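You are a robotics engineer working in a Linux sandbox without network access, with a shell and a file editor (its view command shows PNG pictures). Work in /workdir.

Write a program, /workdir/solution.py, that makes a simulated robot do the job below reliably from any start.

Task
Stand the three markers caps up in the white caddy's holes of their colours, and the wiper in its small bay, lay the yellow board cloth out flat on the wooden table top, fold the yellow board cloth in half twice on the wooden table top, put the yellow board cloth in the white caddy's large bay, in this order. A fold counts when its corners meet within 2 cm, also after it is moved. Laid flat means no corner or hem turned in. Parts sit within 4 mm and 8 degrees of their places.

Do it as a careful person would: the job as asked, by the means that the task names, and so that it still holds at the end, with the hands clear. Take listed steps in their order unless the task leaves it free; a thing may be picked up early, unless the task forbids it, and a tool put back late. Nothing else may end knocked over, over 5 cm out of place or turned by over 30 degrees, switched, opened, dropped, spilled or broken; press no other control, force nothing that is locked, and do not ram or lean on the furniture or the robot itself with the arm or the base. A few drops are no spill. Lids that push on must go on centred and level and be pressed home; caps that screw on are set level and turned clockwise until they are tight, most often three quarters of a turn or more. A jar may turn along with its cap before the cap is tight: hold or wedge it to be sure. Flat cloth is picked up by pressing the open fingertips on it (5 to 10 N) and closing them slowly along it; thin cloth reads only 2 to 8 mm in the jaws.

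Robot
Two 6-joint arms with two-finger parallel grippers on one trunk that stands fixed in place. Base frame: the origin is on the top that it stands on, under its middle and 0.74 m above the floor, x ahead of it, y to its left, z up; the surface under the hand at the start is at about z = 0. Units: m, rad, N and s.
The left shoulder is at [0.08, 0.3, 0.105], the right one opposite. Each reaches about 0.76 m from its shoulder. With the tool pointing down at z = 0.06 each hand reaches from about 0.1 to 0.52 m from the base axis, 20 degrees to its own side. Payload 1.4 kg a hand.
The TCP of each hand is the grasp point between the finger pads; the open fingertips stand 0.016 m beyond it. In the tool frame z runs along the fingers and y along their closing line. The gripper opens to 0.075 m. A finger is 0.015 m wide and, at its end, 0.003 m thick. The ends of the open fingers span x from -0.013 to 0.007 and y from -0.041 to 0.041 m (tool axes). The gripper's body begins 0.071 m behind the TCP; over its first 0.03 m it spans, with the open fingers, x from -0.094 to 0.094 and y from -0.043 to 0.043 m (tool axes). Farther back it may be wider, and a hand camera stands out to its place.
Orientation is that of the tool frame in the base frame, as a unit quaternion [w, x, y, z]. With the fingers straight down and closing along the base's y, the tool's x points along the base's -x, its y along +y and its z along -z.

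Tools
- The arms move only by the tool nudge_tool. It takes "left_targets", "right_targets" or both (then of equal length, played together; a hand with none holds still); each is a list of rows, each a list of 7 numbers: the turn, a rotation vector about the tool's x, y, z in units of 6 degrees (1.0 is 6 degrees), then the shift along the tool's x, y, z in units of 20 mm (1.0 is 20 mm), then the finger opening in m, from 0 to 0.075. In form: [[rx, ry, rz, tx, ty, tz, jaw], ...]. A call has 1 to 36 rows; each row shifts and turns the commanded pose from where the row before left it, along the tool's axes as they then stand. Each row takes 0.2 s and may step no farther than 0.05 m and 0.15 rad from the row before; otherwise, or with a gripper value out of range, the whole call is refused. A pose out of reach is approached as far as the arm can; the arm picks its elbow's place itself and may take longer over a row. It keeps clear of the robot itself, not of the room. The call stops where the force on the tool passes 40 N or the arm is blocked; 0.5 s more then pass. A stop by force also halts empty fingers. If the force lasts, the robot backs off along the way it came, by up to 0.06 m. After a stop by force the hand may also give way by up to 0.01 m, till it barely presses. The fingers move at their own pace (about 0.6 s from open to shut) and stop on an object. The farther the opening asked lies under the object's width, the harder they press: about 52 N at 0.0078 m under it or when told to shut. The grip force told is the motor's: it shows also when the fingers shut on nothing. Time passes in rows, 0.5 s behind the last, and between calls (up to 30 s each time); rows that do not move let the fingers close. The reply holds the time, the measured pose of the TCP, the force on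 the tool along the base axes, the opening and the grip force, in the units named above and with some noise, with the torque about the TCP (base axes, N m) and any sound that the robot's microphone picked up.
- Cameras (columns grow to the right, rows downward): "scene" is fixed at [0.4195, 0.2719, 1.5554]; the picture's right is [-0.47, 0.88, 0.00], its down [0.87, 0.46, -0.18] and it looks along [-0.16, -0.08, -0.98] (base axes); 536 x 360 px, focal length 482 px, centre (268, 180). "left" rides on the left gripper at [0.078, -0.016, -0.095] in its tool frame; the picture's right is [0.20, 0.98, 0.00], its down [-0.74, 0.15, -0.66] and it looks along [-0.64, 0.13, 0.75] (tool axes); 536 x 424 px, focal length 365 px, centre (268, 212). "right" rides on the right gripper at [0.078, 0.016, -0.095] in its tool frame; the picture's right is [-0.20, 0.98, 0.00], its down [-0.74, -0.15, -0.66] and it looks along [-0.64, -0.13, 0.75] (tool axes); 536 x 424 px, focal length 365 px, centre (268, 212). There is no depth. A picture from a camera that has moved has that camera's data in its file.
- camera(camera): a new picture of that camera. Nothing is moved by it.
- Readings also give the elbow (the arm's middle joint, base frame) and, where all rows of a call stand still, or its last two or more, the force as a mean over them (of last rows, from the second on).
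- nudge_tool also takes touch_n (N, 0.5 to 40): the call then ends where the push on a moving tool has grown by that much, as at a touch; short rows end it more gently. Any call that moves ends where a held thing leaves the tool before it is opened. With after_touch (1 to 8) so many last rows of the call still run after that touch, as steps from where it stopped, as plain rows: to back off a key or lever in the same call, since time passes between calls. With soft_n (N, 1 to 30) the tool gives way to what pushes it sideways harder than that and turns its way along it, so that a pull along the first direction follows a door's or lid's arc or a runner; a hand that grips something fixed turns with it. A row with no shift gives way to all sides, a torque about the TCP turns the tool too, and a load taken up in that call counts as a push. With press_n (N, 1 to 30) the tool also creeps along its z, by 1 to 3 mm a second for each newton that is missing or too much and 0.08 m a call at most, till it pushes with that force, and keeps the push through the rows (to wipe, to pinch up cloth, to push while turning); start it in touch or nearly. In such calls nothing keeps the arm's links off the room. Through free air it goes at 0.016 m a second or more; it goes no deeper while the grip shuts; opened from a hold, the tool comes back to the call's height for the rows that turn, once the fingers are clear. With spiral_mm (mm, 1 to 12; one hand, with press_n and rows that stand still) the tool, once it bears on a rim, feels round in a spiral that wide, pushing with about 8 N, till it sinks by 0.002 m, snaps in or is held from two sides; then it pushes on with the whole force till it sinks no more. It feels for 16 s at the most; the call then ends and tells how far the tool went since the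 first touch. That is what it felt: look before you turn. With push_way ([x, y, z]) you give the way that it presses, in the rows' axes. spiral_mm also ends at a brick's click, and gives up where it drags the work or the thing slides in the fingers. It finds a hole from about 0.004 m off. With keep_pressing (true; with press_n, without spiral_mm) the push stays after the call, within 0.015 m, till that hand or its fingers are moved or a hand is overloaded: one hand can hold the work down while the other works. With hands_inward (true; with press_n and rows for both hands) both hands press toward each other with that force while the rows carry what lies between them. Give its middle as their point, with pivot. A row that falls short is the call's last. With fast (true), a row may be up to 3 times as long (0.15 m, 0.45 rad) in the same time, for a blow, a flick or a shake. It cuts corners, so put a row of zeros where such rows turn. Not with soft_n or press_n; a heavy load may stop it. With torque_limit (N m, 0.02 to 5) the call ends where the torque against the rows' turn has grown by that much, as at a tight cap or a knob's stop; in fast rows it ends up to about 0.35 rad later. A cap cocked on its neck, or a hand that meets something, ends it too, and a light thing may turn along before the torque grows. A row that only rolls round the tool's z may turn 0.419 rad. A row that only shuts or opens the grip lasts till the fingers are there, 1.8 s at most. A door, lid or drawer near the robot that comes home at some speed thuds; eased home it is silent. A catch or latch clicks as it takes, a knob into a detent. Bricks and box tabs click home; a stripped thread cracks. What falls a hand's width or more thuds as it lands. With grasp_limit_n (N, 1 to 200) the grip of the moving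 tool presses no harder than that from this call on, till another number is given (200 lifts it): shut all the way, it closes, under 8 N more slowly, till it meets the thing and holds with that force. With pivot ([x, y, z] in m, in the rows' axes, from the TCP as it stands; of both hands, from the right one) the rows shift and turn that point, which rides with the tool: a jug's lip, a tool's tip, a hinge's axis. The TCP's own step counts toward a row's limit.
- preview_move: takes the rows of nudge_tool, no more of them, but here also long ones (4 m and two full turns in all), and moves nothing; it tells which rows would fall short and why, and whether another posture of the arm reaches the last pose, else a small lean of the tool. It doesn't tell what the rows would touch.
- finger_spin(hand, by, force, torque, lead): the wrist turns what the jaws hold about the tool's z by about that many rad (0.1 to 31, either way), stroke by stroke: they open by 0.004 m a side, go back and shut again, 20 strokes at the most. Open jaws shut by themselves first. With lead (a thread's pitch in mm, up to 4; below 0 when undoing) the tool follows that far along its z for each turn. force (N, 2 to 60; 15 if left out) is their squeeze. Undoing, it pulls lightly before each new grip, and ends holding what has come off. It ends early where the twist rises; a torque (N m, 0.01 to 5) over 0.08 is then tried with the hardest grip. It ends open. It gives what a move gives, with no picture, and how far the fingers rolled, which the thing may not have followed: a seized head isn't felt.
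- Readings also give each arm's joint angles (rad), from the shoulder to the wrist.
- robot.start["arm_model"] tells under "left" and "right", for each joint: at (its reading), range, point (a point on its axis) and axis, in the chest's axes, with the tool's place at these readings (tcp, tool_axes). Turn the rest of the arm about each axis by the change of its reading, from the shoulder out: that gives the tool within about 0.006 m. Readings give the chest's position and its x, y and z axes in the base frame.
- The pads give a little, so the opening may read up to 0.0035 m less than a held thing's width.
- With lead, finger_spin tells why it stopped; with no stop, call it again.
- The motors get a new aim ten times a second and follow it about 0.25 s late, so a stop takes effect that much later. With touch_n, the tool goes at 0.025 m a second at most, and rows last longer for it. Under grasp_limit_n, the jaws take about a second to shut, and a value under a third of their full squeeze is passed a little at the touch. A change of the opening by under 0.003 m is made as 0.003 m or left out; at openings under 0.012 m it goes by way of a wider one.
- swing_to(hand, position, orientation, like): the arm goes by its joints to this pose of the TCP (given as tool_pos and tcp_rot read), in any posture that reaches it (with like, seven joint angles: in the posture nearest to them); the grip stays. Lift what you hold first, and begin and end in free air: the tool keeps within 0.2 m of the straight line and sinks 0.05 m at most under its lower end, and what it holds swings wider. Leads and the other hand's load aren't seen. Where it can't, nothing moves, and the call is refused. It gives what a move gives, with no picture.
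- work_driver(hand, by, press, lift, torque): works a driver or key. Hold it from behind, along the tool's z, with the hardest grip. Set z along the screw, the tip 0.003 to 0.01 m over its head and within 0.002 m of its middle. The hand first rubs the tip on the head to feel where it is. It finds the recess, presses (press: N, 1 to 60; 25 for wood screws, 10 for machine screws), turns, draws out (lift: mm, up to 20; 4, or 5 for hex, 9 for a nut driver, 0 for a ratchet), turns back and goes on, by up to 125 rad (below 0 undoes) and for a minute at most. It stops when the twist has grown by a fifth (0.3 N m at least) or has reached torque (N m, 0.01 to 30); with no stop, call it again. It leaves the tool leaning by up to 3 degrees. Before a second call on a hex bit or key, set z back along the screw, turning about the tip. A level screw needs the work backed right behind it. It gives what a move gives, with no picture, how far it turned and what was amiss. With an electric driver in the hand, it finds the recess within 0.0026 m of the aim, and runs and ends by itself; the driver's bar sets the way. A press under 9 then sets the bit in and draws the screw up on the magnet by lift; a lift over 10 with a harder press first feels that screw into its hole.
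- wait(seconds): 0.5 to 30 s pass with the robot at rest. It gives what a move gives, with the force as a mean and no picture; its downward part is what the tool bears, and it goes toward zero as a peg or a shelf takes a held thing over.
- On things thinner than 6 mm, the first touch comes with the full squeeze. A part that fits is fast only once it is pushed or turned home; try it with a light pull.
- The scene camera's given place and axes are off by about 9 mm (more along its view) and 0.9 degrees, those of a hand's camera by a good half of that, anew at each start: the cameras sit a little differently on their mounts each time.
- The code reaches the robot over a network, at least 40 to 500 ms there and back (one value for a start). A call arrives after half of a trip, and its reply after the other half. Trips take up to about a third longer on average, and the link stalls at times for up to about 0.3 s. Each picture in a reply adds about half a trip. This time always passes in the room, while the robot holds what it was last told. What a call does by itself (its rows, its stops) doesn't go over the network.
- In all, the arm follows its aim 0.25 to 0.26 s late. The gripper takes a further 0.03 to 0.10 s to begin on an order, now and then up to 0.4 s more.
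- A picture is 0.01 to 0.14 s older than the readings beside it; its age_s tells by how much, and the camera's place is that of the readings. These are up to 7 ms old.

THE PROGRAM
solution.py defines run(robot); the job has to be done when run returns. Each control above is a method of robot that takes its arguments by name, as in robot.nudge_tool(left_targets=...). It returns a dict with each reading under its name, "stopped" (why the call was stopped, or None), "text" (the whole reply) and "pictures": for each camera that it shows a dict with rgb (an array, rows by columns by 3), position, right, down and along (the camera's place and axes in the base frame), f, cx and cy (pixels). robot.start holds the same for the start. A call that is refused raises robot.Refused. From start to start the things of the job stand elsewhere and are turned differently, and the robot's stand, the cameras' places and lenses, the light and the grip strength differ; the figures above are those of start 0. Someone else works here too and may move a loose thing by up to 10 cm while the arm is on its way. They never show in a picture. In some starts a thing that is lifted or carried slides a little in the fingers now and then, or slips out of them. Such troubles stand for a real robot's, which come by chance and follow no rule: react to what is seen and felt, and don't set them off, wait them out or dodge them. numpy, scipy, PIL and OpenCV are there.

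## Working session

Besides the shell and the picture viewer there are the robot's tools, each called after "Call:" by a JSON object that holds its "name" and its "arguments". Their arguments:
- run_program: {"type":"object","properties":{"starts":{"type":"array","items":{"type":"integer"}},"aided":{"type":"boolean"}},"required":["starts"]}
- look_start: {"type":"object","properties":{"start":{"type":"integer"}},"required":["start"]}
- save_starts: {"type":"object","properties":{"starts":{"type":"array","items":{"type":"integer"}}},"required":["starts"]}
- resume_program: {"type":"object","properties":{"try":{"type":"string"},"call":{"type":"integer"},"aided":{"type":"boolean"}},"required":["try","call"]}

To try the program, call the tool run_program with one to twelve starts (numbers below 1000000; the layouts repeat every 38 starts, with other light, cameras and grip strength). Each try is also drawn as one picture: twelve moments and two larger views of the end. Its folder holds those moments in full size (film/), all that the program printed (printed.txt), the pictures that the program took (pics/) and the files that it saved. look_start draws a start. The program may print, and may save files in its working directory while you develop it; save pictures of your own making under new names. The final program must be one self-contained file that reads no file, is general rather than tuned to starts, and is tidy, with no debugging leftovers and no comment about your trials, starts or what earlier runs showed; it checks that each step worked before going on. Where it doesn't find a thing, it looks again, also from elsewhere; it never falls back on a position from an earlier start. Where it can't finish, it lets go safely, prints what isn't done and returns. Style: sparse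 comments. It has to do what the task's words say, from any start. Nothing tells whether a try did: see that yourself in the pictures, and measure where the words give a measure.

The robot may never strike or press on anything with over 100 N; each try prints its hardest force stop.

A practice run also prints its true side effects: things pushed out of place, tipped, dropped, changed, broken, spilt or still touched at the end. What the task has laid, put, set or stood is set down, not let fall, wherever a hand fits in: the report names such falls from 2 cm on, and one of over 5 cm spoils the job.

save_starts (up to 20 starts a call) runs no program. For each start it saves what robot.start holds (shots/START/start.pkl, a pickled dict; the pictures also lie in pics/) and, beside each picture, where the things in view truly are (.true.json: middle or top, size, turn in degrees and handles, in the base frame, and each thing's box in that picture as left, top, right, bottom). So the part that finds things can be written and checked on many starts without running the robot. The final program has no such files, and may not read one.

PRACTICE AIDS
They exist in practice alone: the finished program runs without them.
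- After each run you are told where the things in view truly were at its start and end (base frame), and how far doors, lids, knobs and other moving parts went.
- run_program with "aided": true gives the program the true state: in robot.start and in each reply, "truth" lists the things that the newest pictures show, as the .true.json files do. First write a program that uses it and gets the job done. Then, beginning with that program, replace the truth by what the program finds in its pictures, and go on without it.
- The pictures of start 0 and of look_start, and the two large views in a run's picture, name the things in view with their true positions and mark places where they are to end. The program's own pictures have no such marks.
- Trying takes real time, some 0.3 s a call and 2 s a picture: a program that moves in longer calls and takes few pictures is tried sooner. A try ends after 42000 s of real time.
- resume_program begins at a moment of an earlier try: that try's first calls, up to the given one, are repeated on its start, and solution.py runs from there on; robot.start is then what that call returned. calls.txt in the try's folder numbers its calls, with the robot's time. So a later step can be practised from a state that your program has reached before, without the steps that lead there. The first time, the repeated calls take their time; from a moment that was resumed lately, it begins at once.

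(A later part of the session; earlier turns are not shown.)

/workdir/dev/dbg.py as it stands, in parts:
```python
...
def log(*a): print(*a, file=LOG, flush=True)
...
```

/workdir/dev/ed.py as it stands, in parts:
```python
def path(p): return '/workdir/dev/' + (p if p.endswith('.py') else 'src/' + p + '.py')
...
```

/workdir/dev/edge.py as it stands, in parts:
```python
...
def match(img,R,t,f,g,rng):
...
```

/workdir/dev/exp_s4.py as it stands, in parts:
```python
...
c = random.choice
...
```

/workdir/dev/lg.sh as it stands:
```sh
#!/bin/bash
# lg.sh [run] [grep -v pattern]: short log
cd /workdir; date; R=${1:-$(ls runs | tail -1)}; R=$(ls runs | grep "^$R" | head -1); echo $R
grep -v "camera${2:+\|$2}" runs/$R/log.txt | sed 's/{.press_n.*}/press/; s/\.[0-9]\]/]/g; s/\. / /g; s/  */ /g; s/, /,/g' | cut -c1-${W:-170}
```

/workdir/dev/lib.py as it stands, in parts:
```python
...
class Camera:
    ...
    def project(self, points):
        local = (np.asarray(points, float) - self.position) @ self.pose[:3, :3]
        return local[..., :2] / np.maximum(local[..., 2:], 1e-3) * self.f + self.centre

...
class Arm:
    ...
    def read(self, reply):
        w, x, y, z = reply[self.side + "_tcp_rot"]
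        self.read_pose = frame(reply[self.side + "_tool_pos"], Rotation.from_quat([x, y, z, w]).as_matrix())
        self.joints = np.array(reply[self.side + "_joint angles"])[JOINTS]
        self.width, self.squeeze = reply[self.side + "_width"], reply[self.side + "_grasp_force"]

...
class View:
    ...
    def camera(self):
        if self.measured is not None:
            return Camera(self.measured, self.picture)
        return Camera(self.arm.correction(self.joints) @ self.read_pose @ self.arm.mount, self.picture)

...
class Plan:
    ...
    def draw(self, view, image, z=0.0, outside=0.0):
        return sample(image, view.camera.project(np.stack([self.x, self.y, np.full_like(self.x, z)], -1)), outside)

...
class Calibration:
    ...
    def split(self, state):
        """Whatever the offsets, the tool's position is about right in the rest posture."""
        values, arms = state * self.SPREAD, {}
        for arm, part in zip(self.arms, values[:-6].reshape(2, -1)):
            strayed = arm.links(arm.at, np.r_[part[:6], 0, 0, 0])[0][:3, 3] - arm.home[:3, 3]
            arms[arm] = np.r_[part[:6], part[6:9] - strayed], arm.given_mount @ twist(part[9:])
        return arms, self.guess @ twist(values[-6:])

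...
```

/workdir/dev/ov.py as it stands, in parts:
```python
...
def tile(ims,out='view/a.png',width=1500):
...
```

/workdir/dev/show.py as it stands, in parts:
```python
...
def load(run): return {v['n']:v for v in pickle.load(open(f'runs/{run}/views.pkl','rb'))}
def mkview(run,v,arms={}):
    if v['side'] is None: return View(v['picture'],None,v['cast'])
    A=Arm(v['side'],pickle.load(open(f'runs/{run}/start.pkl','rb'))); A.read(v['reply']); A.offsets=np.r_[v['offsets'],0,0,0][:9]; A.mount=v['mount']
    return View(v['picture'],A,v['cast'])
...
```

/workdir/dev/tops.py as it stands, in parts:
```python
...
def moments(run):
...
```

```bash
cd /workdir; cat > dev/t57.py <<'EOF'
import re,glob,sys
for d in sorted(glob.glob(f'runs/{sys.argv[1]}_start*')):
    L=open(d+'/log.txt').read().splitlines()
    for i,l in enumerate(L):
        m=re.match(r'\s*TRUTH measured (.*)',l)
        if m and eval(m[1]) and eval(m[1])[1]>.93:
            t=eval(m[1]); q=next(x for x in L[i:] if 'quad' in x); nxt=next((x for x in L[i:] if x.startswith('==')),'').split()
            C=sorted(t[0],key=lambda p:p[0]); C=sorted(C[:2],key=lambda p:-p[1])+sorted(C[2:],key=lambda p:p[1])
            print(d[-2:],nxt[3:4],nxt[1:2],'%.2f top %.3f'%(t[1],t[2]),str(C).replace(' ',''),q[7:].replace(', ',','))
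EOF
python3 dev/t57.py 060 | sed "s/'//g" | cut -c1-250
```

```text
58 [273] [spread] 0.98 top 0.028 [[217,241,28],[217,-20,1],[508,12,-1],[474,304,1]] 0.96 [[205,277],[211,-7],[493,22],[461,313]] [284,284,293,258] dents [24,6,5,6] blunts [7,2,7,5] [6 4 0 1]
59 [311] [fold_once] 0.97 top 0.020 [[191,267,20],[180,-16,13],[469,-27,1],[474,270,1]] 0.97 [[184,259],[185,-18],[461,-24],[469,265]] [278,275,289,285] dents [7,5,9,11] blunts [10,5,6,2] [0 1 0 2]
60 [299] [fold_once] 0.98 top 0.011 [[211,270,1],[215,-12,1],[509,-10,-3],[504,283,1]] 0.96 [[213,267],[213,-11],[496,-7],[499,278]] [278,284,285,286] dents [5,6,11,6] blunts [2,3,9,2] [2 0 1 2]
60 [533] [fold_once] 0.98 top 0.014 [[205,265,1],[197,-19,14],[488,-37,1],[498,252,1]] 0.97 [[207,261],[203,-20],[483,-35],[493,248]] [281,281,283,287] dents [11,5,6,11] blunts [1,2,1,7] [1 2 1 0]
61 [235] [spread] 0.96 top 0.014 [[184,264,14],[173,-11,14],[465,-30,1],[474,268,1]] 0.94 [[183,259],[175,-9],[461,-29],[469,265]] [268,287,293,286] dents [12,9,3,9] blunts [7,6,1,4] [2 2 2 2]
61 [265] [spread] 0.97 top 0.015 [[198,267,4],[188,0,1],[480,-37,1],[492,255,1]] 0.97 [[198,263],[194,-5],[475,-37],[485,253]] [268,283,291,288] dents [5,16,6,4] blunts [1,10,9,6] [1 5 4 0]
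61 [295] [spread] 0.99 top 0.018 [[170,262,17],[172,-22,18],[458,-24,6],[460,267,1]] 0.97 [[166,254],[185,-26],[455,-23],[455,265]] [281,271,288,290] dents [13,6,3,10] blunts [9,19,4,3] [1 3 0 2]
61 [504] [spread] 0.95 top 0.021 [[187,251,2],[187,15,1],[467,-54,1],[481,235,1]] 0.94 [[187,245],[185,-11],[464,-52],[475,231]] [257,282,284,289] dents [5,13,5,10] blunts [2,2,2,4] [2 7 6 0]
61 [530] [fold_once] 1.00 top 0.012 [[178,251,7],[181,-36,2],[475,-24,12],[471,266,3]] 0.99 [[177,244],[183,-39],[479,-22],[467,261]] [284,297,284,290] dents [3,6,4,10] blunts [6,1,6,4] [2 2 0 0]
62 [314] [spread] 0.98 top 0.021 [[187,271,21],[213,-11,2],[504,19,0],[465,311,1]] 0.97 [[182,263],[213,-11],[487,18],[458,304]] [276,276,288,280] dents [6,5,17,9] blunts [13,3,16,4] [2 0 0 2]
63 [310] [spread] 0.97 top 0.027 [[210,258,27],[203,-18,3],[499,-15,1],[485,280,2]] 0.96 [[212,264],[204,-17],[493,-14],[484,275]] [281,289,289,272] dents [11,3,5,7] blunts [8,2,2,2] [3 2 1 0]
63 [346] [spread] 0.98 top 0.012 [[191,270,1],[147,-11,3],[438,-56,2],[479,233,1]] 0.97 [[191,266],[149,-11],[435,-55],[475,232]] [281,290,290,286] dents [3,4,6,4] blunts [5,4,2,3] [1 0 0 0]
63 [370] [spread] 0.94 top 0.030 [[214,249,30],[189,-11,6],[485,-23,1],[485,271,1]] 0.95 [[220,264],[190,-9],[478,-23],[483,267]] [274,288,290,264] dents [18,6,7,5] blunts [4,3,4,3] [6 3 1 1]
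63 [402] [spread] 0.97 top 0.022 [[179,269,1],[208,2,22],[480,-19,4],[473,270,1]] 0.95 [[181,268],[209,-14],[477,-17],[469,270]] [283,268,287,287] dents [17,6,6,5] blunts [9,9,8,5] [5 6 2 1]
63 [426] [spread] 0.96 top 0.029 [[229,250,29],[202,-10,11],[495,-19,1],[502,274,1]] 0.96 [[234,266],[202,-3],[488,-18],[499,268]] [270,286,287,265] dents [20,10,7,7] blunts [8,7,4,6] [7 3 0 2]
63 [600] [spread] 0.95 top 0.025 [[215,245,25],[188,-30,11],[475,-50,1],[493,243,4]] 0.92 [[216,241],[191,-27],[469,-48],[491,243]] [270,278,291,276] dents [8,6,3,8] blunts [6,10,4,4] [5 1 0 4]
64 [209] [spread] 0.96 top 0.024 [[210,259,24],[190,-15,15],[478,-30,1],[489,265,1]] 0.95 [[214,261],[191,-10],[472,-29],[485,263]] [272,282,293,271] dents [10,6,7,4] blunts [2,6,4,5] [5 1 1 2]
64 [240] [spread] 0.98 top 0.015 [[224,268,6],[194,-11,15],[482,-52,1],[510,238,-13]] 0.97 [[223,265],[202,-15],[475,-51],[495,239]] [281,276,291,274] dents [8,6,16,7] blunts [5,6,7,2] [1 3 3 1]
64 [265] [fold_once] 0.99 top 0.015 [[192,261,14],[202,-18,5],[499,-7,1],[480,287,1]] 0.98 [[191,259],[204,-19],[491,-7],[477,285]] [278,287,293,287] dents [4,6,5,8] blunts [9,6,5,3] [2 0 0 2]
65 [241] [spread] 0.97 top 0.015 [[190,266,15],[203,-12,8],[496,6,3],[475,301,1]] 0.96 [[190,258],[205,-13],[493,6],[467,297]] [271,289,293,280] dents [5,4,8,11] blunts [12,3,2,5] [5 0 1 3]
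65 [258] [spread] 0.97 top 0.015 [[190,266,15],[203,-12,8],[496,6,3],[475,301,1]] 0.96 [[189,257],[210,-10],[495,7],[470,293]] [268,286,287,284] dents [7,5,5,11] blunts [9,10,3,6] [2 1 1 2]
65 [273] [spread] 0.97 top 0.015 [[190,266,15],[203,-12,8],[496,6,3],[475,301,1]] 0.96 [[189,257],[206,-10],[495,6],[470,293]] [268,289,287,283] dents [6,4,5,11] blunts [11,7,3,6] [3 0 1 2]
65 [299] [fold_once] 0.96 top 0.015 [[175,252,14],[172,-30,1],[465,-22,2],[464,266,1]] 0.96 [[173,242],[175,-33],[462,-23],[459,263]] [275,287,286,287] dents [5,4,9,12] blunts [11,4,7,4] [3 1 1 3]
66 [476] [spread] 0.97 top 0.014 [[198,276,1],[191,2,8],[478,-6,3],[490,289,1]] 0.95 [[192,281],[188,12],[471,4],[478,295]] [269,283,291,286] dents [8,4,5,13] blunts [6,4,4,6] [3 0 0 4]
66 [580] [spread] 0.96 top 0.017 [[170,262,8],[191,-4,4],[485,-7,2],[456,283,1]] 0.96 [[161,266],[189,5],[478,2],[446,289]] [263,289,289,286] dents [6,12,11,8] blunts [3,8,4,3] [1 6 6 1]
66 [611] [spread] 0.97 top 0.030 [[212,250,30],[194,-5,5],[487,3,5],[472,293,1]] 0.95 [[208,278],[191,4],[479,13],[462,299]] [275,288,287,255] dents [27,8,4,8] blunts [5,14,4,3] [8 5 1 1]
67 [249] [spread] 0.97 top 0.015 [[179,261,11],[204,-12,15],[492,-9,1],[469,283,1]] 0.96 [[176,255],[211,-18],[485,-9],[464,277]] [275,274,286,289] dents [10,6,8,8] blunts [4,10,9,2] [2 5 2 0]
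67 [274] [spread] 0.98 top 0.024 [[192,261,24],[202,-21,3],[497,2,1],[476,292,1]] 0.97 [[186,251],[203,-21],[488,1],[471,286]] [273,287,286,287] dents [4,4,7,14] blunts [13,4,7,4] [3 0 0 3]
67 [436] [spread] 0.98 top 0.016 [[207,271,16],[207,-15,1],[501,2,7],[480,296,1]] 0.97 [[203,269],[207,-15],[498,1],[475,289]] [284,292,289,273] dents [9,4,7,4] blunts [9,3,1,2] [3 2 1 0]
67 [463] [spread] 0.98 top 0.016 [[198,270,1],[173,-9,8],[465,-47,1],[486,248,1]] 0.96 [[198,266],[179,-11],[458,-46],[478,245]] [277,281,291,281] dents [7,8,7,3] blunts [4,12,2,6] [0 3 3 0]
67 [487] [spread] 0.94 top 0.017 [[198,261,16],[196,-14,1],[488,2,7],[469,296,1]] 0.93 [[189,256],[197,-15],[485,2],[465,289]] [272,288,288,278] dents [10,4,5,7] blunts [4,3,8,1] [5 1 0 2]
67 [514] [spread] 0.96 top 0.015 [[189,258,2],[183,-20,9],[476,-39,1],[480,253,1]] 0.96 [[187,253],[187,-20],[470,-39],[474,247]] [273,284,286,287] dents [5,8,6,6] blunts [4,15,5,1] [1 3 3 0]
68 [409] [spread] 0.97 top 0.025 [[209,261,1],[209,0,25],[482,-49,1],[499,247,2]] 0.97 [[210,257],[192,0],[475,-49],[497,243]] [257,288,293,287] dents [4,25,9,3] blunts [4,2,3,3] [1 5 5 1]
68 [441] [fold_once] 0.97 top 0.014 [[175,264,14],[190,-18,6],[483,3,1],[463,292,2]] 0.97 [[173,258],[194,-21],[474,0],[462,289]] [280,281,289,290] dents [3,6,8,5] blunts [6,2,9,1] [1 0 1 3]
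69 [208] [spread] 0.95 top 0.021 [[208,265,21],[181,-8,3],[476,-22,1],[477,274,1]] 0.95 [[199,260],[181,-11],[468,-23],[473,267]] [271,288,290,275] dents [7,6,10,6] blunts [6,10,3,5] [5 1 1 2]
69 [232] [spread] 0.98 top 0.014 [[209,269,1],[192,-18,14],[479,-44,1],[500,250,1]] 0.97 [[210,265],[199,-24],[472,-44],[495,247]] [290,274,292,285] dents [7,3,8,3] blunts [3,4,3,1] [1 1 0 0]
69 [265] [spread] 0.97 top 0.018 [[194,262,17],[183,-11,1],[478,-18,1],[475,277,1]] 0.97 [[192,254],[184,-16],[471,-20],[471,271]] [270,287,291,279] dents [6,7,7,10] blunts [14,8,1,5] [5 1 0 3]
69 [289] [spread] 0.98 top 0.019 [[209,265,1],[192,-19,19],[479,-41,3],[493,252,1]] 0.97 [[209,259],[205,-26],[474,-41],[487,247]] [285,269,288,279] dents [16,4,9,5] blunts [6,4,6,3] [1 2 0 0]
69 [322] [spread] 0.96 top 0.019 [[201,265,15],[186,-7,4],[480,-19,1],[480,274,1]] 0.96 [[199,257],[187,-10],[473,-19],[477,267]] [267,287,286,279] dents [7,7,10,10] blunts [11,5,8,3] [4 0 0 2]
69 [431] [spread] 0.97 top 0.018 [[191,255,5],[213,-18,3],[504,0,0],[480,292,6]] 0.97 [[190,249],[213,-19],[493,-1],[479,287]] [269,281,289,292] dents [5,5,14,10] blunts [18,3,16,3] [2 1 0 4]
69 [455] [spread] 0.98 top 0.019 [[214,264,1],[194,-11,19],[470,-57,1],[505,233,9]] 0.97 [[214,257],[198,-24],[464,-57],[505,229]] [281,268,289,292] dents [13,7,6,8] blunts [3,15,2,5] [2 3 1 2]
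69 [494] [fold_once] 0.98 top 0.015 [[207,266,5],[196,-15,12],[485,-34,1],[499,259,9]] 0.97 [[207,261],[201,-18],[478,-35],[501,253]] [279,277,289,295] dents [5,6,7,7] blunts [3,2,2,2] [0 2 1 3]
```

```bash
cd /workdir; grep -H "  !!" runs/060_start*/log.txt | sed 's/runs.060_start//; s/.log.txt//' | cut -c1-170; grep -H "closed_on" runs/060_start*/log.txt | sed 's/runs.060_start//; s/.log.txt//' | awk '{printf "%s %s/%s w%s; ", $1,$3,$5,$6}'; grep -c Traceback runs/060_start*/log.txt
```

```text
58:  !! seat_wiper the wiper did not go in
58:  !! carry the right hand cannot reach [0.55 0.03 0.31]
58:  !! carry the right hand cannot reach [0.52 0.04 0.34]
58:  !! carry the right hand cannot reach [0.55 0.03 0.37]
58:  !! search the cloth was not found
59:  !! seat_wiper the wiper did not go in
60:  !! insert_marker the marker did not go in
60:  !! fold_over a layer was left behind
62:  !! pick_wiper the wiper has moved
62:  !! carry the cloth slipped out
62:  !! put_away time
63:  !! seat_wiper the wiper did not go in
63:  !! put_away time
65:  !! hover the cloth has moved
65:  !! hover the cloth has moved
66:  !! seat_wiper the wiper did not go in
66:  !! seat_wiper the wiper did not go in
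66:  !! carry the cloth slipped out
66:  !! put_away time
67:  !! carry the cloth slipped out
67:  !! carry the cloth slipped out
67:  !! carry the cloth slipped out
67:  !! put_away time
68:  !! seat_wiper the wiper did not go in
68:  !! carry the cloth slipped out
68:  !! carry the cloth slipped out
68:  !! put_away time
69:  !! put_away time
58: 62/110 w2; 59: 30/109 w2; 60: 17/104 w75; 60: 94/104 w1; 60: 36/116 w2; 61: 22/109 w75; 61: 91/109 w75; 61: 16/110 w1; 61: 35/110 w1; 61: 27/97 w1; 62: 57/116 w2; 62: 82/116 w1; 62: 56/116 w2; 62: 34/115 w74; 62: 74/116 w2; 62: 80/116 w2; 63: 88/109 w74; 63: 53/115 w2; 63: 77/116 w2; 63: 79/115 w1; 64: 23/110 w2; 65: 7/104 w1; 66: 102/97 w2; 66: 31/109 w2; 66: 56/97 w2; 67: 89/110 w2; 67: 75/110 w2; 67: 22/103 w75; 67: 57/110 w75; 67: 22/103 w75; 67: 87/103 w1; 68: 43/109 w2; 68: 14/110 w1; 68: 47/116 w2; 68: 76/115 w75; 68: 41/116 w1; 69: 71/110 w2; 69: 86/116 w2; 69: 34/116 w2; runs/060_start58/log.txt:0
runs/060_start59/log.txt:0
runs/060_start60/log.txt:0
runs/060_start61/log.txt:0
runs/060_start62/log.txt:0
runs/060_start63/log.txt:0
runs/060_start64/log.txt:0
runs/060_start65/log.txt:0
runs/060_start66/log.txt:0
runs/060_start67/log.txt:0
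runs/060_start68/log.txt:0
runs/060_start69/log.txt:0
```

```bash
cd /workdir; cat dev/pics.py dev/tops.py; sed -n 1,60p dev/show.py; dev/lg.sh 060_start63 | sed -n '/== lay call 2[0-9][0-9]/,/== spread call 346/p' | head -70
```

```text
import sys; sys.path.insert(0,'dev'); from show import *
ims=[]
for a in sys.argv[2:]:
    r,ns=a.split(':'); import glob; run=sorted(glob.glob(f'runs/{r}*'))[0][5:]; Vs=load(run)
    for n in map(int,ns.split(',')): ims.append(draw(Vs[n],float(sys.argv[1])))
tile(ims,width=1620)
# tops.py run scale [first last]: top views of each "measured"/"tip" moment, true corners marked
import sys,re,glob; sys.path.insert(0,'dev'); from show import *; import show
def moments(run):
    ns=[]; out=[]
    for l in open(f'runs/{run}/log.txt'):
        m=re.match(r'(\d+) camera (left|right)',l)
        if m: ns.append(int(m[1]))
        if l.startswith('==') or 'sight' in l or 'TRUTH closed' in l: ns=[]
        m=re.match(r'\s*TRUTH (measured|tip) (.*)',l)
        if m and ns: out.append((m[1],ns,eval(m[2]))); ns=[]
    return out
def picture(run,kind,ns,t,scale,box=(0.12,0.54,-0.08,0.36)):
    im,o=top(run,ns,box,scale)
    for k,c in enumerate(t[0] if t else []):
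        p=(int((box[3]-c[1]/1000)/TABLE.step*scale),int((box[1]-c[0]/1000)/TABLE.step*scale)); cv2.circle(im,p,3,(255,0,255),1); cv2.putText(im,'%d z%d'%(k,c[2]),(p[0]+4,p[1]),0,0.35,(255,255,255),1)
    cv2.putText(im,f'{run[:3]}s{run.split("start")[1]} {kind} {ns[0]}-{ns[-1]} {t and t[1]}',(2,12),0,0.42,(255,255,255),1); return im
if __name__=='__main__':
    scale=float(sys.argv[1]); ims=[]
    import functools; show.load=functools.lru_cache(1)(show.load)
    for a in sys.argv[2:]:
        r,*rng=a.split(':'); run=sorted(glob.glob(f'runs/{r}*'))[0][5:]; lo,hi=map(int,rng[0].split('-')) if rng else (0,9999)
        ims+=[picture(run,k,ns,t,scale) for k,ns,t in moments(run) if lo<=ns[-1]<=hi and (len(rng)<2 or k[0]==rng[1])]
    tile(ims,width=2000)
# usage: show.py run scale n1 n2 ...   (call numbers of pictures; overlays the last fit of each model)
import sys,pickle; sys.path.insert(0,'dev'); import lib; from lib import *; from ov import tile
def load(run): return {v['n']:v for v in pickle.load(open(f'runs/{run}/views.pkl','rb'))}
def mkview(run,v,arms={}):
    if v['side'] is None: return View(v['picture'],None,v['cast'])
    A=Arm(v['side'],pickle.load(open(f'runs/{run}/start.pkl','rb'))); A.read(v['reply']); A.offsets=np.r_[v['offsets'],0,0,0][:9]; A.mount=v['mount']
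    return View(v['picture'],A,v['cast'])
def draw(v,scale,fits=None):
    rgb=v['picture']['rgb']; g=min(2.0,200/np.percentile(rgb,98))
    im=cv2.resize(np.clip(rgb*g,0,255).astype(np.uint8),None,fx=scale,fy=scale,interpolation=cv2.INTER_CUBIC if scale>1 else cv2.INTER_AREA)
    for name,cp,pose,share in {f[0]:f for f in (v['fits'] if fits is None else fits)}.values():
        cam=Camera(cp,v['picture'])
        for p in cam.project(apply(pose,getattr(lib,name)(apply(inverse(pose),cam.position))[0])):
            cv2.circle(im,tuple(np.round((p+0.5)*scale-0.5).astype(int).tolist()),1,(255,0,255),-1)
    cv2.putText(im,str(v['n']),(4,16),0,0.5,(255,255,255),1); return im
if __name__=='__main__':
    V=load(sys.argv[1]); tile([draw(V[int(n)],float(sys.argv[2])) for n in sys.argv[3:]],width=1620)
def top(run, ns, box=(0.05,0.55,-0.1,0.55), scale=2, z=0.002):
    V=load(run); vs=[mkview(run,V[n]) for n in ns]; o=Outline(vs,z); tot=0; W=1e-9
    for v in vs:
        e=v.camera.position; w=(TABLE.draw(v,v.clear,z)>0.99)/((TABLE.x-e[0])**2+(TABLE.y-e[1])**2+e[2]**2)**4
        tot=tot+w[...,None]*TABLE.draw(v,v.picture['rgb'],z); W=W+w
    im=cv2.resize(np.clip(tot/W[...,None]*1.2,0,255).astype(np.uint8),None,fx=scale,fy=scale)
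    for p,s in zip(TABLE.to_cells(o.points),o.seen): cv2.circle(im,tuple(np.round((p+.5)*scale-.5).astype(int).tolist()),0,(0,255,0) if s else (255,0,0),-1)
    a,b=(TABLE.to_cells([[box[0],box[2]],[box[1],box[3]]])*scale).astype(int)
    return np.ascontiguousarray(im[a[1]:b[1],a[0]:b[0]].transpose(1,0,2)[::-1,::-1]),o
== lay call 267 11:48:24
268 t413.5 l15 [538 259.2 359] w1.8 g58 f5 roll-38.9 r15 [538.1 13.9 353] w1.8 g20 f2 roll-32.6 
 TRUTH high [[[585,-23,162],[547,15,345],[556,287,329],[527,242,84]],0.15,0.385]
270 t418.0 l17 [211.9 255.9 26] w1.8 g58 f3 roll-2.6 r17 [207.3 26 29] w1.8 g20 f1 roll2.5 
271 t419.1 l1 [209.7 254.8 24] w13.0 g0 f2 roll-2.3 r1 [206.7 24.5 28] w13.0 g0 f1 roll2.6 
272 t420.4 l1 [203.2 254.2 24 ] w33.8 g0 f1 roll-2.8 r1 [199.8 25 26] w33.8 g0 f0 roll2.7 
273 t421.7 l3 [191.5 255.2 71] w33.8 g0 f-1 roll-2.6 r3 [190.5 22 70 ] w33.8 g0 f-3 roll2.9 
274 t427.6 l26 [253.4 256.5 125] w74.9 g0 f-0 roll0.0 r26 [171.6 -25 130] w74.9 g0 f-1 roll0.2 
277 t431.4 l13 [393.8 246.9 128 ] w74.9 g0 f-1 roll0.1 r13 [374.4 -34.1 126] w74.9 g0 f1 roll-0.4 
280 t436.4 l17 [210.2 161.3 125] w74.9 g0 f-1 roll-0.2 
282 t439.5 l9 [258.6 338.2 122] w74.9 g0 f1 roll-0.0 
284 t442.2 r8 [ 264.4 -280.9 138] w74.9 g0 f2 roll-0.1 
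285 t444.4 l8 [364.9 99.4 126] w74.9 g0 f-2 roll-0.2 
 TRUTH measured [[[365,-41,1],[212,16,3],[209,289,6],[442,243,1]],0.78,0.037]
 share 0.77
 quad 0.77 [[207,284],[169,20],[363,-39],[437,241]] [266,203,290,234] dents [23,6,6,12] blunts [12,7,2,5] [2 8 2 4]
== spread call 286 11:50:34
287 t449.0 l13 [425.2 210.4 49] w29.2 g0 f1 roll-2.4 r13 [367.6 -3 46] w29.2 g0 f0 roll2.5 
 sight [426,198,0] [3,-1,0]
 sight [375,4,0] [-1,0,0]
 TRUTH hover [[[365,-41,1],[212,16,3],[209,289,6],[442,243,1]],0.78,0.037]
291 t451.4 l4 [424.7 201.4 17 ] w29.2 g0 f5 roll-2.8 r4 [365.1 3.3 17] w29.2 g0 f5 roll2.9 
292 t452.4 l2 [424.7 201.5 17] w29.2 g0 f5 roll-2.7 r2 [364.9 3.5 17] w29.2 g0 f5 roll2.8 press 
293 t454.3 l1 [423.4 201.2 18] w2.2 g58 f7 roll-2.9 r1 [365.9 5.9 18] w1.8 g58 f6 roll2.8 press 
294 t455.6 l3 [415.6 202 34] w2.2 g58 f-0 roll-3.7 r3 [356.4 6.6 30] w1.8 g58 f-1 roll3.8 
 TRUTH closed [[[362,-32,8],[221,28,3],[224,302,1],[438,218,30]],0.71,0.04]
 pressed [[429,198,0],[373,3,0]]
SCOOP {'kind': 'spread','arm': 'l','n': 296,'depth': 21,'gap': 8,'tilt': 2.8,'follow': 0.0,'io': -1.0,'lean': 16,'true_tilt': 2.7,'true_gap': 8.5,'z': 0.9,'w': 2.2,'held'
SCOOP {'kind': 'spread','arm': 'r','n': 296,'depth': 21,'gap': 8,'tilt': 2.8,'follow': 0.0,'io': -0.52,'lean': 17,'true_tilt': 2.8,'true_gap': 5.8,'z': 1.3,'w': 1.8,'held
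== lay call 296 11:51:37
297 t459.9 l14 [533.9 225.3 353] w1.8 g58 f2 roll38.5 r14 [535.4 14.6 353] w1.8 g59 f2 roll-40.1 
 TRUTH high [[[566,-8,337],[502,23,67],[516,289,106],[546,246,384]],0.1,0.384]
299 t464.2 l16 [223.1 227.9 25] w1.8 g58 f2 roll1.1 r16 [214 20.8 23] w1.8 g58 f-1 roll-2.0 
300 t465.2 l1 [220.6 229 25 ] w13.0 g0 f1 roll1.0 r1 [213.1 20.9 24] w12.6 g0 f0 roll-1.7 
301 t466.6 l1 [212.2 229.2 24] w33.8 g0 f0 roll0.6 r1 [206.1 22.3 25 ] w33.8 g0 f-0 roll-1.6 
302 t467.9 l3 [200.4 229.3 71] w33.8 g0 f-2 roll0.1 r3 [197.6 20.6 70 ] w33.8 g0 f-1 roll-1.2 
303 t470.0 l7 [257.2 254.3 127] w74.9 g0 f-2 roll0.0 r7 [171.9 -28.7 128 ] w74.9 g0 f-0 roll-0.2 
306 t474.0 l13 [392.9 249.6 127] w74.9 g0 f0 roll0.1 r13 [373.8 -30.5 127] w74.9 g0 f-3 roll-0.3 
309 t476.2 l3 [434.9 174.4 124] w74.9 g0 f1 roll0.0 
 TRUTH measured [[[203,-18,3],[499,-15,1],[485,280,2],[210,258,27]],0.97,0.027]
 share 0.96
 quad 0.96 [[212,264],[204,-17],[493,-14],[484,275]] [281,289,289,272] dents [11,3,5,7] blunts [8,2,2,2] [3 2 1 0]
== spread call 310 11:53:35
311 t480.5 l13 [484 240.2 47] w29.5 g0 f1 roll-1.7 r13 [485.3 8.8 34] w29.2 g0 f-1 roll4.0 
 sight [485,230,0] [1,0,0]
 sight [491,31,0] [-3,0,0]
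 TRUTH hover [[[203,-18,3],[499,-15,1],[485,280,2],[210,258,27]],0.97,0.027]
315 t482.9 l4 [479.6 231.2 17] w29.2 g0 f4 roll-3.0 r4 [485.5 26.3 19] w29.2 g0 f0 roll2.0 
316 t483.9 l2 [479.9 231.9 17] w29.2 g0 f5 roll-3.1 r2 [487.5 27.8 17] w29.2 g0 f1 roll1.2 press 
317 t487.0 l1 [481 231.1 18] w1.8 g58 f7 roll-2.2 r1 [489.4 31.8 17] w0.7 g58 f4 roll0.2 press 
318 t488.4 l3 [471.3 230.8 31] w1.8 g58 f-1 roll-3.9 r3 [481 31.8 28] w0.7 g58 f1 roll1.9 
 TRUTH closed [[[221,-18,1],[494,-1,33],[478,272,6],[239,262,26]],0.87,0.033]
 pressed [[486,230,0],[488,33,0]]
SCOOP {'kind': 'spread','arm': 'l','n': 320,'depth': 21,'gap': 8,'tilt': 2.8,'follow': 0.0,'io': -0.98,'lean': 17,'true_tilt': 3.1,'true_gap': 7.6,'z': 0.9,'w': 1.8,'held
SCOOP {'kind': 'spread','arm': 'r','n': 320,'depth': 21,'gap': 8,'tilt': 2.8,'follow': 0.0,'io': -0.81,'lean': 29,'true_tilt': 1.2,'true_gap': 13.7,'z': 2.3,'w': 0.7,'hel
321 t490.8 r6 [479.5 15.1 56] w32.8 g0 f1 roll1.6 
 sight [488,33,0] [16,1,0]
 TRUTH hover [[[221,-18,1],[516,-7,-1],[478,272,7],[239,262,26]],0.9,0.026]
323 t492.8 r5 [495.6 26.9 16] w32.8 g0 f5 roll2.7 
324 t493.8 r2 [495.1 26.9 16] w32.8 g0 f6 roll2.7 press 
325 t496.2 r1 [499.7 31.2 16] w1.8 g58 f5 roll1.5 press 
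326 t497.5 r3 [488 26.9 19] w1.8 g57 f0 roll3.8 
 TRUTH closed [[[264,-42,1],[512,4,-4],[488,268,12],[236,240,26]],0.85,0.026]
 pressed [[503,34,0]]
SCOOP {'kind': 'spread','arm': 'r','n': 327,'depth': 25,'gap': 8,'tilt': 2.8,'follow': 0.0,'io': -0.82,'lean': 33,'true_tilt': 2.7,'true_gap': 7.1,'z': 1.2,'w': 1.8,'held
== lay call 327 11:56:26
328 t500.7 l13 [409.8 228.5 345] w1.8 g58 f-6 roll33.6 r13 [412.5 20 345] w1.8 g58 f-1 roll-23.3 right hand out of reach,approached as far as the arm can: row 9 (row 9: t
329 t502.4 l5 [537.5 225 352] w1.8 g58 f-1 roll39.8 r5 [540.9 13 340] w1.8 g58 f-0 roll-35.8 
 TRUTH high [[[551,15,74],[569,-7,331],[553,263,365],[535,244,104]],0.12,0.379]
331 t505.0 l15 [487.9 226.6 152] w1.8 g58 f-2 roll10.7 r15 [494.1 20.4 165] w1.8 g58 f-1 roll-13.2 right hand out of reach,approached as far as the arm can: row 7 (row 7:
```

```bash
cd /workdir; cat > dev/t58.py <<'EOF'
# near-corner pictures after lays: first two hand pictures of each measure with share>.93
import sys,re,glob; sys.path.insert(0,'dev'); from show import *; from tops import moments
ims=[]
for s in sys.argv[2].split(','):
    run=f'{sys.argv[1]}_start{s}'; Vs=load(run)
    for k,ns,t in moments(run):
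        if k=='measured' and t and t[1]>.93:
            for n in ns[:6]:
                v=mkview(run,Vs[n]); side=Vs[n]['side']; C=np.array(sorted(t[0])[:2])/1000; c=C[np.argmax(C[:,1]*(1 if side=='left' else -1))]
                u=v.camera.project(c)
                if side==sys.argv[3] and 60<u[0]<476 and 40<u[1]<300:
                    im=draw(Vs[n],1); im=cv2.getRectSubPix(im,(230,200),tuple(map(float,u+[0,20]))); cv2.circle(im,(115,80),3,(255,0,255),1); cv2.putText(im,f's{s} {n} z{int(c[2]*1000)}',(2,12),0,.45,(255,255,255),1); ims.append(im); break
tile(ims[:28],width=1620)
EOF
python3 dev/t58.py 060 58,59,61,63,64,65,66,67 left
```

```text
(no output)
```

View /workdir/view/a.png

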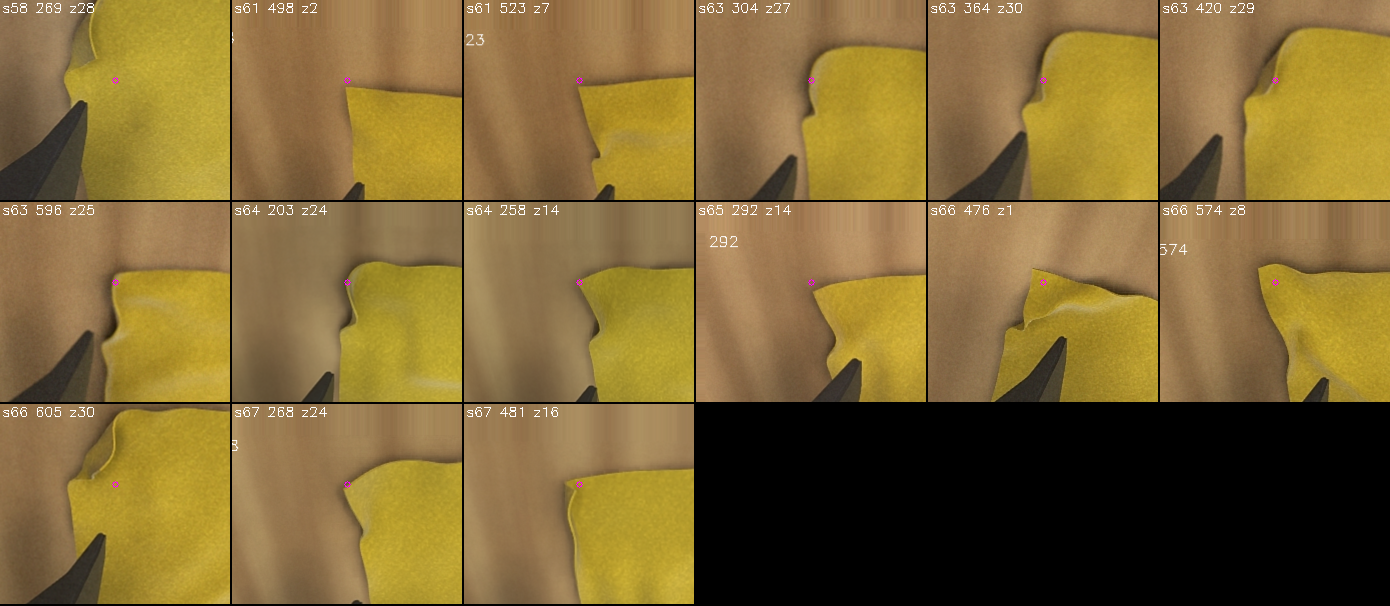

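```bash
cd /workdir; cat > dev/t59.py <<'EOF'
import re,glob,sys,numpy as np
from itertools import combinations
for d in sorted(glob.glob(f'runs/{sys.argv[1]}_start*')):
    L=open(d+'/log.txt').read().splitlines(); order=None; on=False
    for i,l in enumerate(L):
        if l.startswith('=='):
            on=l.split()[1] in('fold_once','fold_again','stow')
            if on: print(d[-2:],l[:25])
        m=re.match(r'\s*TRUTH (FLAT|RESULT \w+|dragged|closed|swing|hover) (.*)',l)
        if m and eval(m[2]):
            C=np.array(eval(m[2])[0])
            if m[1]=='FLAT':
                o=np.argsort(C[:,0]); order=sorted(o[:2],key=lambda k:-C[k,1])+sorted(o[2:],key=lambda k:C[k,1])
            if order is None or not(on or m[1]=='FLAT') or (m[1] in('closed','swing','hover') and len(sys.argv)<3): continue
            NL,NR,FR,FL=C[order]; f=lambda v:'%4d%4d%3d'%tuple(v)
            print('   %-17s NL%s NR%s FR%s FL%s'%(m[1],f(NL),f(NR),f(FR),f(FL)),'| NL-FL',f(NL-FL),'NR-FR',f(NR-FR),*(['| NL-NR',f(NL-NR),'FL-FR',f(FL-FR),'max %d'%max(np.linalg.norm(a-b) for a,b in combinations(C,2))] if abs(NL[1]-NR[1])<90 else []),'top %d'%(eval(m[2])[2]*1000))
        if on and l.startswith('SCOOP'): s=eval(l[6:]); print('     scoop',s['arm'],'follow',s['follow'],'gap',s['true_gap'],'tilt',s['true_tilt'],'w',s['w'],s['held'])
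        if on and ('DRAG' in l or 'cover' in l or '!!' in l): print('   ',l[:150])
EOF
python3 dev/t59.py 060 | cut -c1-200
```

```text
   FLAT              NL 191 267 20 NR 180 -16 13 FR 469 -27  1 FL 474 270  1 | NL-FL -283  -3 19 NR-FR -289  11 12 top 20
59 == fold_once call 311 12:
     scoop l follow 0.0 gap 6.9 tilt 2.9 w 1.5 True
     scoop r follow 0.0 gap 8.9 tilt 2.6 w 1.9 True
   RESULT fold_once  NL 458 268  3 NR 455 -15  9 FR 458 -28  1 FL 474 269  1 | NL-FL  -16  -1  2 NR-FR   -3  13  8 top 16
      DRAG {'deep': 0.011, 'inset': 0.025, 'jaw': 0.004} step [3, -13, 0] tips [429, 9, 6] [428, 10, 2] [3, -9, -1]
   dragged           NL 459 263  3 NR 460 -21  9 FR 463 -34  1 FL 476 263  1 | NL-FL  -17   0  2 NR-FR   -3  13  8 top 16
      DRAG {'deep': 0.003, 'inset': 0.025, 'jaw': 0.02} step [17, 0, 0] tips [434, 239, 13] [436, 240, 3] [12, -2, -1]
   dragged           NL 473 261  3 NR 459 -22  9 FR 462 -35  1 FL 488 259  1 | NL-FL  -15   2  2 NR-FR   -3  13  8 top 16
59 == fold_again call 380 12
     scoop l follow 0.012 gap 7.0 tilt 4.7 w 2.7 True
      cover 0.00
   RESULT fold_again NL 433  -4 33 NR 460 -14 10 FR 462 -28  1 FL 462  -2 24 | NL-FL  -29  -2  9 NR-FR   -2  14  9 | NL-NR  -27  10 23 FL-FR    0  26 23 max 49 top 33
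59 == stow call 422 12:12:55
     scoop l follow 0.01 gap 10.3 tilt 9.3 w 2.7 True
   RESULT stow       NL 407 598 35 NR 430 596 13 FR 433 583 11 FL 442 624  8 | NL-FL  -35 -26 27 NR-FR   -3  13  2 | NL-NR  -23   2 22 FL-FR    9  41 -3 max 51 top 37
   FLAT              NL 211 270  1 NR 215 -12  1 FR 509 -10 -3 FL 504 283  1 | NL-FL -293 -13  0 NR-FR -294  -2  4 top 11
60 == fold_once call 299 11:
     scoop l follow 0.0 gap 8.6 tilt 2.5 w 1.9 True
     scoop r follow 0.0 gap 7.3 tilt 2.7 w 1.9 True
   RESULT fold_once  NL 490 281  7 NR 483 -10  3 FR 504 -10  1 FL 500 284  1 | NL-FL  -10  -3  6 NR-FR  -21   0  2 top 16
      DRAG {'deep': 0.003, 'inset': 0.025, 'jaw': 0.02} step [21, 0, 0] tips [458, 15, 7] [459, 15, 2] [22, -3, 4]
   dragged           NL 489 281  7 NR 497  -9  3 FR 514  -8 -7 FL 498 285  1 | NL-FL   -9  -4  6 NR-FR  -17  -1 10 top 16
      DRAG {'deep': 0.011, 'inset': 0.04, 'jaw': 0.004} step [9, 4, 0] tips [450, 242, 10] [450, 242, 0] [1, 2, 0]
   dragged           NL 489 281  7 NR 497  -9  3 FR 514  -8 -7 FL 498 285  1 | NL-FL   -9  -4  6 NR-FR  -17  -1 10 top 16
60 == fold_again call 363 11
     scoop l follow 0.012 gap 7.7 tilt 4.5 w 2.2 True
      cover 0.60
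      !! fold_over a layer was left behind
60 == fold_again call 400 11
     scoop l follow 0.012 gap 8.6 tilt 4.9 w 2.6 True
      cover 0.00
   RESULT fold_again NL 474 -13 10 NR 495   5  3 FR 513   7 -4 FL 503  15  2 | NL-FL  -29 -28  8 NR-FR  -18  -2  7 | NL-NR  -21 -18  7 FL-FR  -10   8  6 max 46 top 35
   FLAT              NL 205 265  1 NR 197 -19 14 FR 488 -37  1 FL 498 252  1 | NL-FL -293  13  0 NR-FR -291  18 13 top 14
60 == fold_once call 533 12:
     scoop l follow 0.0 gap 7.0 tilt 2.6 w 1.7 True
     scoop r follow 0.0 gap 7.9 tilt 2.9 w 1.7 True
   RESULT fold_once  NL 486 233 16 NR 447 -51  3 FR 460 -51  1 FL 491 237  1 | NL-FL   -5  -4 15 NR-FR  -13   0  2 top 16
      DRAG {'deep': 0.007, 'inset': 0.04, 'jaw': 0.02} step [13, 0, 0] tips [406, -10, 5] [408, -10, 1] [12, 0, 1]
   dragged           NL 486 234 16 NR 459 -51  3 FR 472 -50  1 FL 491 238  1 | NL-FL   -5  -4 15 NR-FR  -13  -1  2 top 16
      DRAG {'deep': 0.003, 'inset': 0.04, 'jaw': 0.02} step [5, 4, 0] tips [444, 196, 6] [444, 194, 1] [5, 1, 1]
   dragged           NL 490 233 15 NR 459 -52  3 FR 472 -50  1 FL 494 238  1 | NL-FL   -4  -5 14 NR-FR  -13  -2  2 top 16
60 == fold_again call 595 12
     scoop l follow 0 gap 6.9 tilt 4.9 w 2.4 True
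      cover 0.00
   RESULT fold_again NL 461 -56  7 NR 455 -55  2 FR 468 -54  1 FL 449 -19 31 | NL-FL   12 -37-24 NR-FR  -13  -1  1 | NL-NR    6  -1  5 FL-FR  -19  35 30 max 49 top 31
60 == stow call 633 12:23:45
     scoop l follow 0.01 gap 11.7 tilt 9.1 w 1.9 True
   RESULT stow       NL 407 571 33 NR 406 572 29 FR 420 572 21 FL 406 616 36 | NL-FL    1 -45 -3 NR-FR  -14   0  8 | NL-NR    1  -1  4 FL-FR  -14  44 15 max 48 top 36
   FLAT              NL 178 251  7 NR 181 -36  2 FR 475 -24 12 FL 471 266  3 | NL-FL -293 -15  4 NR-FR -294 -12-10 top 12
61 == fold_once call 530 12:
     scoop l follow 0.0 gap 7.7 tilt 2.5 w 1.4 True
     scoop r follow 0.0 gap 6.3 tilt 2.8 w 1.4 True
   RESULT fold_once  NL 495 251  5 NR 436 -35  2 FR 453 -28  5 FL 492 262  1 | NL-FL    3 -11  4 NR-FR  -17  -7 -3 top 16
      DRAG {'deep': 0.007, 'inset': 0.04, 'jaw': 0.02} step [17, 7, 0] tips [395, 6, 7] [396, 5, 3] [12, 5, 0]
   dragged           NL 494 252  6 NR 452 -30  2 FR 465 -23  3 FL 492 263  1 | NL-FL    2 -11  5 NR-FR  -13  -7 -1 top 13
      DRAG {'deep': 0.007, 'inset': 0.04, 'jaw': 0.004} step [-2, 11, 0] tips [454, 213, 8] [454, 212, 1] [0, 4, 0]
   dragged           NL 493 255  7 NR 452 -30  2 FR 465 -23  3 FL 490 265  1 | NL-FL    3 -10  6 NR-FR  -13  -7 -1 top 13
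61 == fold_again call 596 12
     scoop l follow 0.012 gap 6.5 tilt 4.5 w 2.2 True
      cover 0.00
   RESULT fold_again NL 452   9  5 NR 452 -30  2 FR 463 -23  2 FL 466  -5  8 | NL-FL  -14  14 -3 NR-FR  -11  -7  0 | NL-NR    0  39  3 FL-FR    3  18  6 max 39 top 21
61 == stow call 636 12:37:12
     scoop l follow 0.01 gap 12.9 tilt 9.3 w 1.8 True
   RESULT stow       NL 423 609 10 NR 428 573 16 FR 434 578  9 FL 434 602 11 | NL-FL  -11   7 -1 NR-FR   -6  -5  7 | NL-NR   -5  36 -6 FL-FR    0  24  2 max 36 top 28
   FLAT              NL 192 261 14 NR 202 -18  5 FR 499  -7  1 FL 480 287  1 | NL-FL -288 -26 13 NR-FR -297 -11  4 top 15
64 == fold_once call 265 11:
     scoop l follow 0.0 gap 8.4 tilt 2.6 w 1.8 True
     scoop r follow 0.0 gap 7.7 tilt 3.1 w 1.6 True
   RESULT fold_once  NL 459 287 13 NR 477   0  6 FR 487  -5  1 FL 472 289  1 | NL-FL  -13  -2 12 NR-FR  -10   5  5 top 15
      DRAG {'deep': 0.007, 'inset': 0.025, 'jaw': 0.02} step [10, -5, 0] tips [450, 26, 4] [451, 25, 3] [10, -5, 0]
   dragged           NL 459 284 13 NR 488  -4  5 FR 498  -9  1 FL 471 286  1 | NL-FL  -12  -2 12 NR-FR  -10   5  4 top 15
      DRAG {'deep': 0.007, 'inset': 0.025, 'jaw': 0.02} step [12, 2, 0] tips [433, 260, 12] [434, 259, 2] [5, 1, 0]
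   dragged           NL 465 283  6 NR 488  -4  6 FR 498  -8  1 FL 476 284  1 | NL-FL  -11  -1  5 NR-FR  -10   4  5 top 15
64 == fold_again call 331 11
     scoop l follow 0.012 gap 7.9 tilt 4.7 w 2.3 True
      cover 0.00
   RESULT fold_again NL 489  -5  8 NR 488   0  6 FR 498  -4  1 FL 482  -1 15 | NL-FL    7  -4 -7 NR-FR  -10   4  5 | NL-NR    1  -5  2 FL-FR  -16   3 14 max 21 top 33
64 == stow call 366 11:59:30
     scoop l follow 0.01 gap 10.8 tilt 9.1 w 2.5 True
   RESULT stow       NL 421 593 13 NR 433 594 11 FR 442 590  6 FL 427 602 18 | NL-FL   -6  -9 -5 NR-FR   -9   4  5 | NL-NR  -12  -1  2 FL-FR  -15  12 12 max 22 top 33
   FLAT              NL 175 252 14 NR 172 -30  1 FR 465 -22  2 FL 464 266  1 | NL-FL -289 -14 13 NR-FR -293  -8 -1 top 15
65 == fold_once call 299 11:
     scoop l follow 0.0 gap 8.9 tilt 2.5 w 2.3 True
     scoop r follow 0.0 gap 7.7 tilt 2.9 w 1.7 True
   RESULT fold_once  NL 476 253  1 NR 451 -17  6 FR 447 -18  2 FL 466 277  1 | NL-FL   10 -24  0 NR-FR    4   1  4 top 17
      DRAG {'deep': 0.011, 'inset': 0.025, 'jaw': 0.004} step [-10, 24, 0] tips [451, 228, 11] [452, 229, 0] [-6, 17, 0]
   dragged           NL 470 274  1 NR 457  -4  6 FR 454  -5  2 FL 457 292  1 | NL-FL   13 -18  0 NR-FR    3   1  4 top 16
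65 == fold_again call 358 12
     scoop l follow 0 gap 7.6 tilt 4.7 w 2.3 True
      cover 0.00
   RESULT fold_again NL 479  21 12 NR 457   3  4 FR 454   2  2 FL 468  24 11 | NL-FL   11  -3  1 NR-FR    3   1  2 | NL-NR   22  18  8 FL-FR   14  22  9 max 32 top 31
65 == stow call 400 12:07:36
     scoop l follow 0.01 gap 11.8 tilt 9.2 w 2.0 True
   RESULT stow       NL 448 591 17 NR 429 575  8 FR 428 577  7 FL 451 619 16 | NL-FL   -3 -28  1 NR-FR    1  -2  1 | NL-NR   19  16  9 FL-FR   23  42  9 max 49 top 30
   FLAT              NL 175 264 14 NR 190 -18  6 FR 483   3  1 FL 463 292  2 | NL-FL -288 -28 12 NR-FR -293 -21  5 top 14
68 == fold_once call 441 12:
     scoop l follow 0.0 gap 7.1 tilt 2.6 w 1.8 True
     scoop r follow 0.0 gap 7.8 tilt 3.0 w 1.8 True
   RESULT fold_once  NL 456 293  3 NR 466   1  2 FR 472   4  1 FL 458 296  1 | NL-FL   -2  -3  2 NR-FR   -6  -3  1 top 12
      DRAG {'deep': 0.011, 'inset': 0.04, 'jaw': 0.02} step [6, 3, 0] tips [425, 42, 5] [424, 41, 3] [2, 1, 0]
   dragged           NL 456 293  3 NR 466   1  2 FR 473   4  1 FL 458 296  1 | NL-FL   -2  -3  2 NR-FR   -7  -3  1 top 12
68 == fold_again call 502 12
     scoop l follow 0 gap 8.9 tilt 4.7 w 2.2 True
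      cover 0.00
   RESULT fold_again NL 469  18 13 NR 468   3  2 FR 474   6  1 FL 473  24 11 | NL-FL   -4  -6  2 NR-FR   -6  -3  1 | NL-NR    1  15 11 FL-FR   -1  18 10 max 23 top 26
   FLAT              NL 207 266  5 NR 196 -15 12 FR 485 -34  1 FL 499 259  9 | NL-FL -292   7 -4 NR-FR -289  19 11 top 15
69 == fold_once call 494 12:
     scoop l follow 0.0 gap 9.4 tilt 2.6 w 1.8 True
     scoop r follow 0.0 gap 7.7 tilt 2.9 w 1.8 True
   RESULT fold_once  NL 487 260 11 NR 475 -29  6 FR 481 -30  1 FL 492 262  9 | NL-FL   -5  -2  2 NR-FR   -6   1  5 top 13
      DRAG {'deep': 0.003, 'inset': 0.04, 'jaw': 0.004} step [6, -1, 0] tips [435, 11, 11] [434, 11, 3] [3, 0, 0]
   dragged           NL 487 260 11 NR 477 -30  5 FR 483 -31  1 FL 492 262  9 | NL-FL   -5  -2  2 NR-FR   -6   1  4 top 12
69 == fold_again call 554 12
     scoop l follow 0 gap 8.0 tilt 4.5 w 2.0 True
      cover 0.00
   RESULT fold_again NL 471 -28  6 NR 477 -27  6 FR 484 -28  1 FL 463 -18 18 | NL-FL    8 -10-12 NR-FR   -7   1  5 | NL-NR   -6  -1  0 FL-FR  -21  10 17 max 28 top 33
```

```bash
cd /workdir; grep -H "CLOSEUP fold_again" runs/060_start*/log.txt | sed 's/runs.060_start//; s/.log.txt//' | awk '{printf "%s%s:%s ", $1,$4,$5}'; echo; A=$(grep -H "CLOSEUP fold_again r" runs/060_start*/log.txt | sed 's/runs.//; s/.log.txt//' | awk '{printf "%s%s ", $1,$5}'); echo $A; python3 dev/pics.py 0.75 $A
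```

```text
59:l:412 59:r:415 60:l:432 60:r:628 61:l:628 61:r:631 65:l:390 65:r:393 68:l:534 68:r:537 69:l:586 69:r:589 
060_start59:415 060_start60:628 060_start61:631 060_start65:393 060_start68:537 060_start69:589
```

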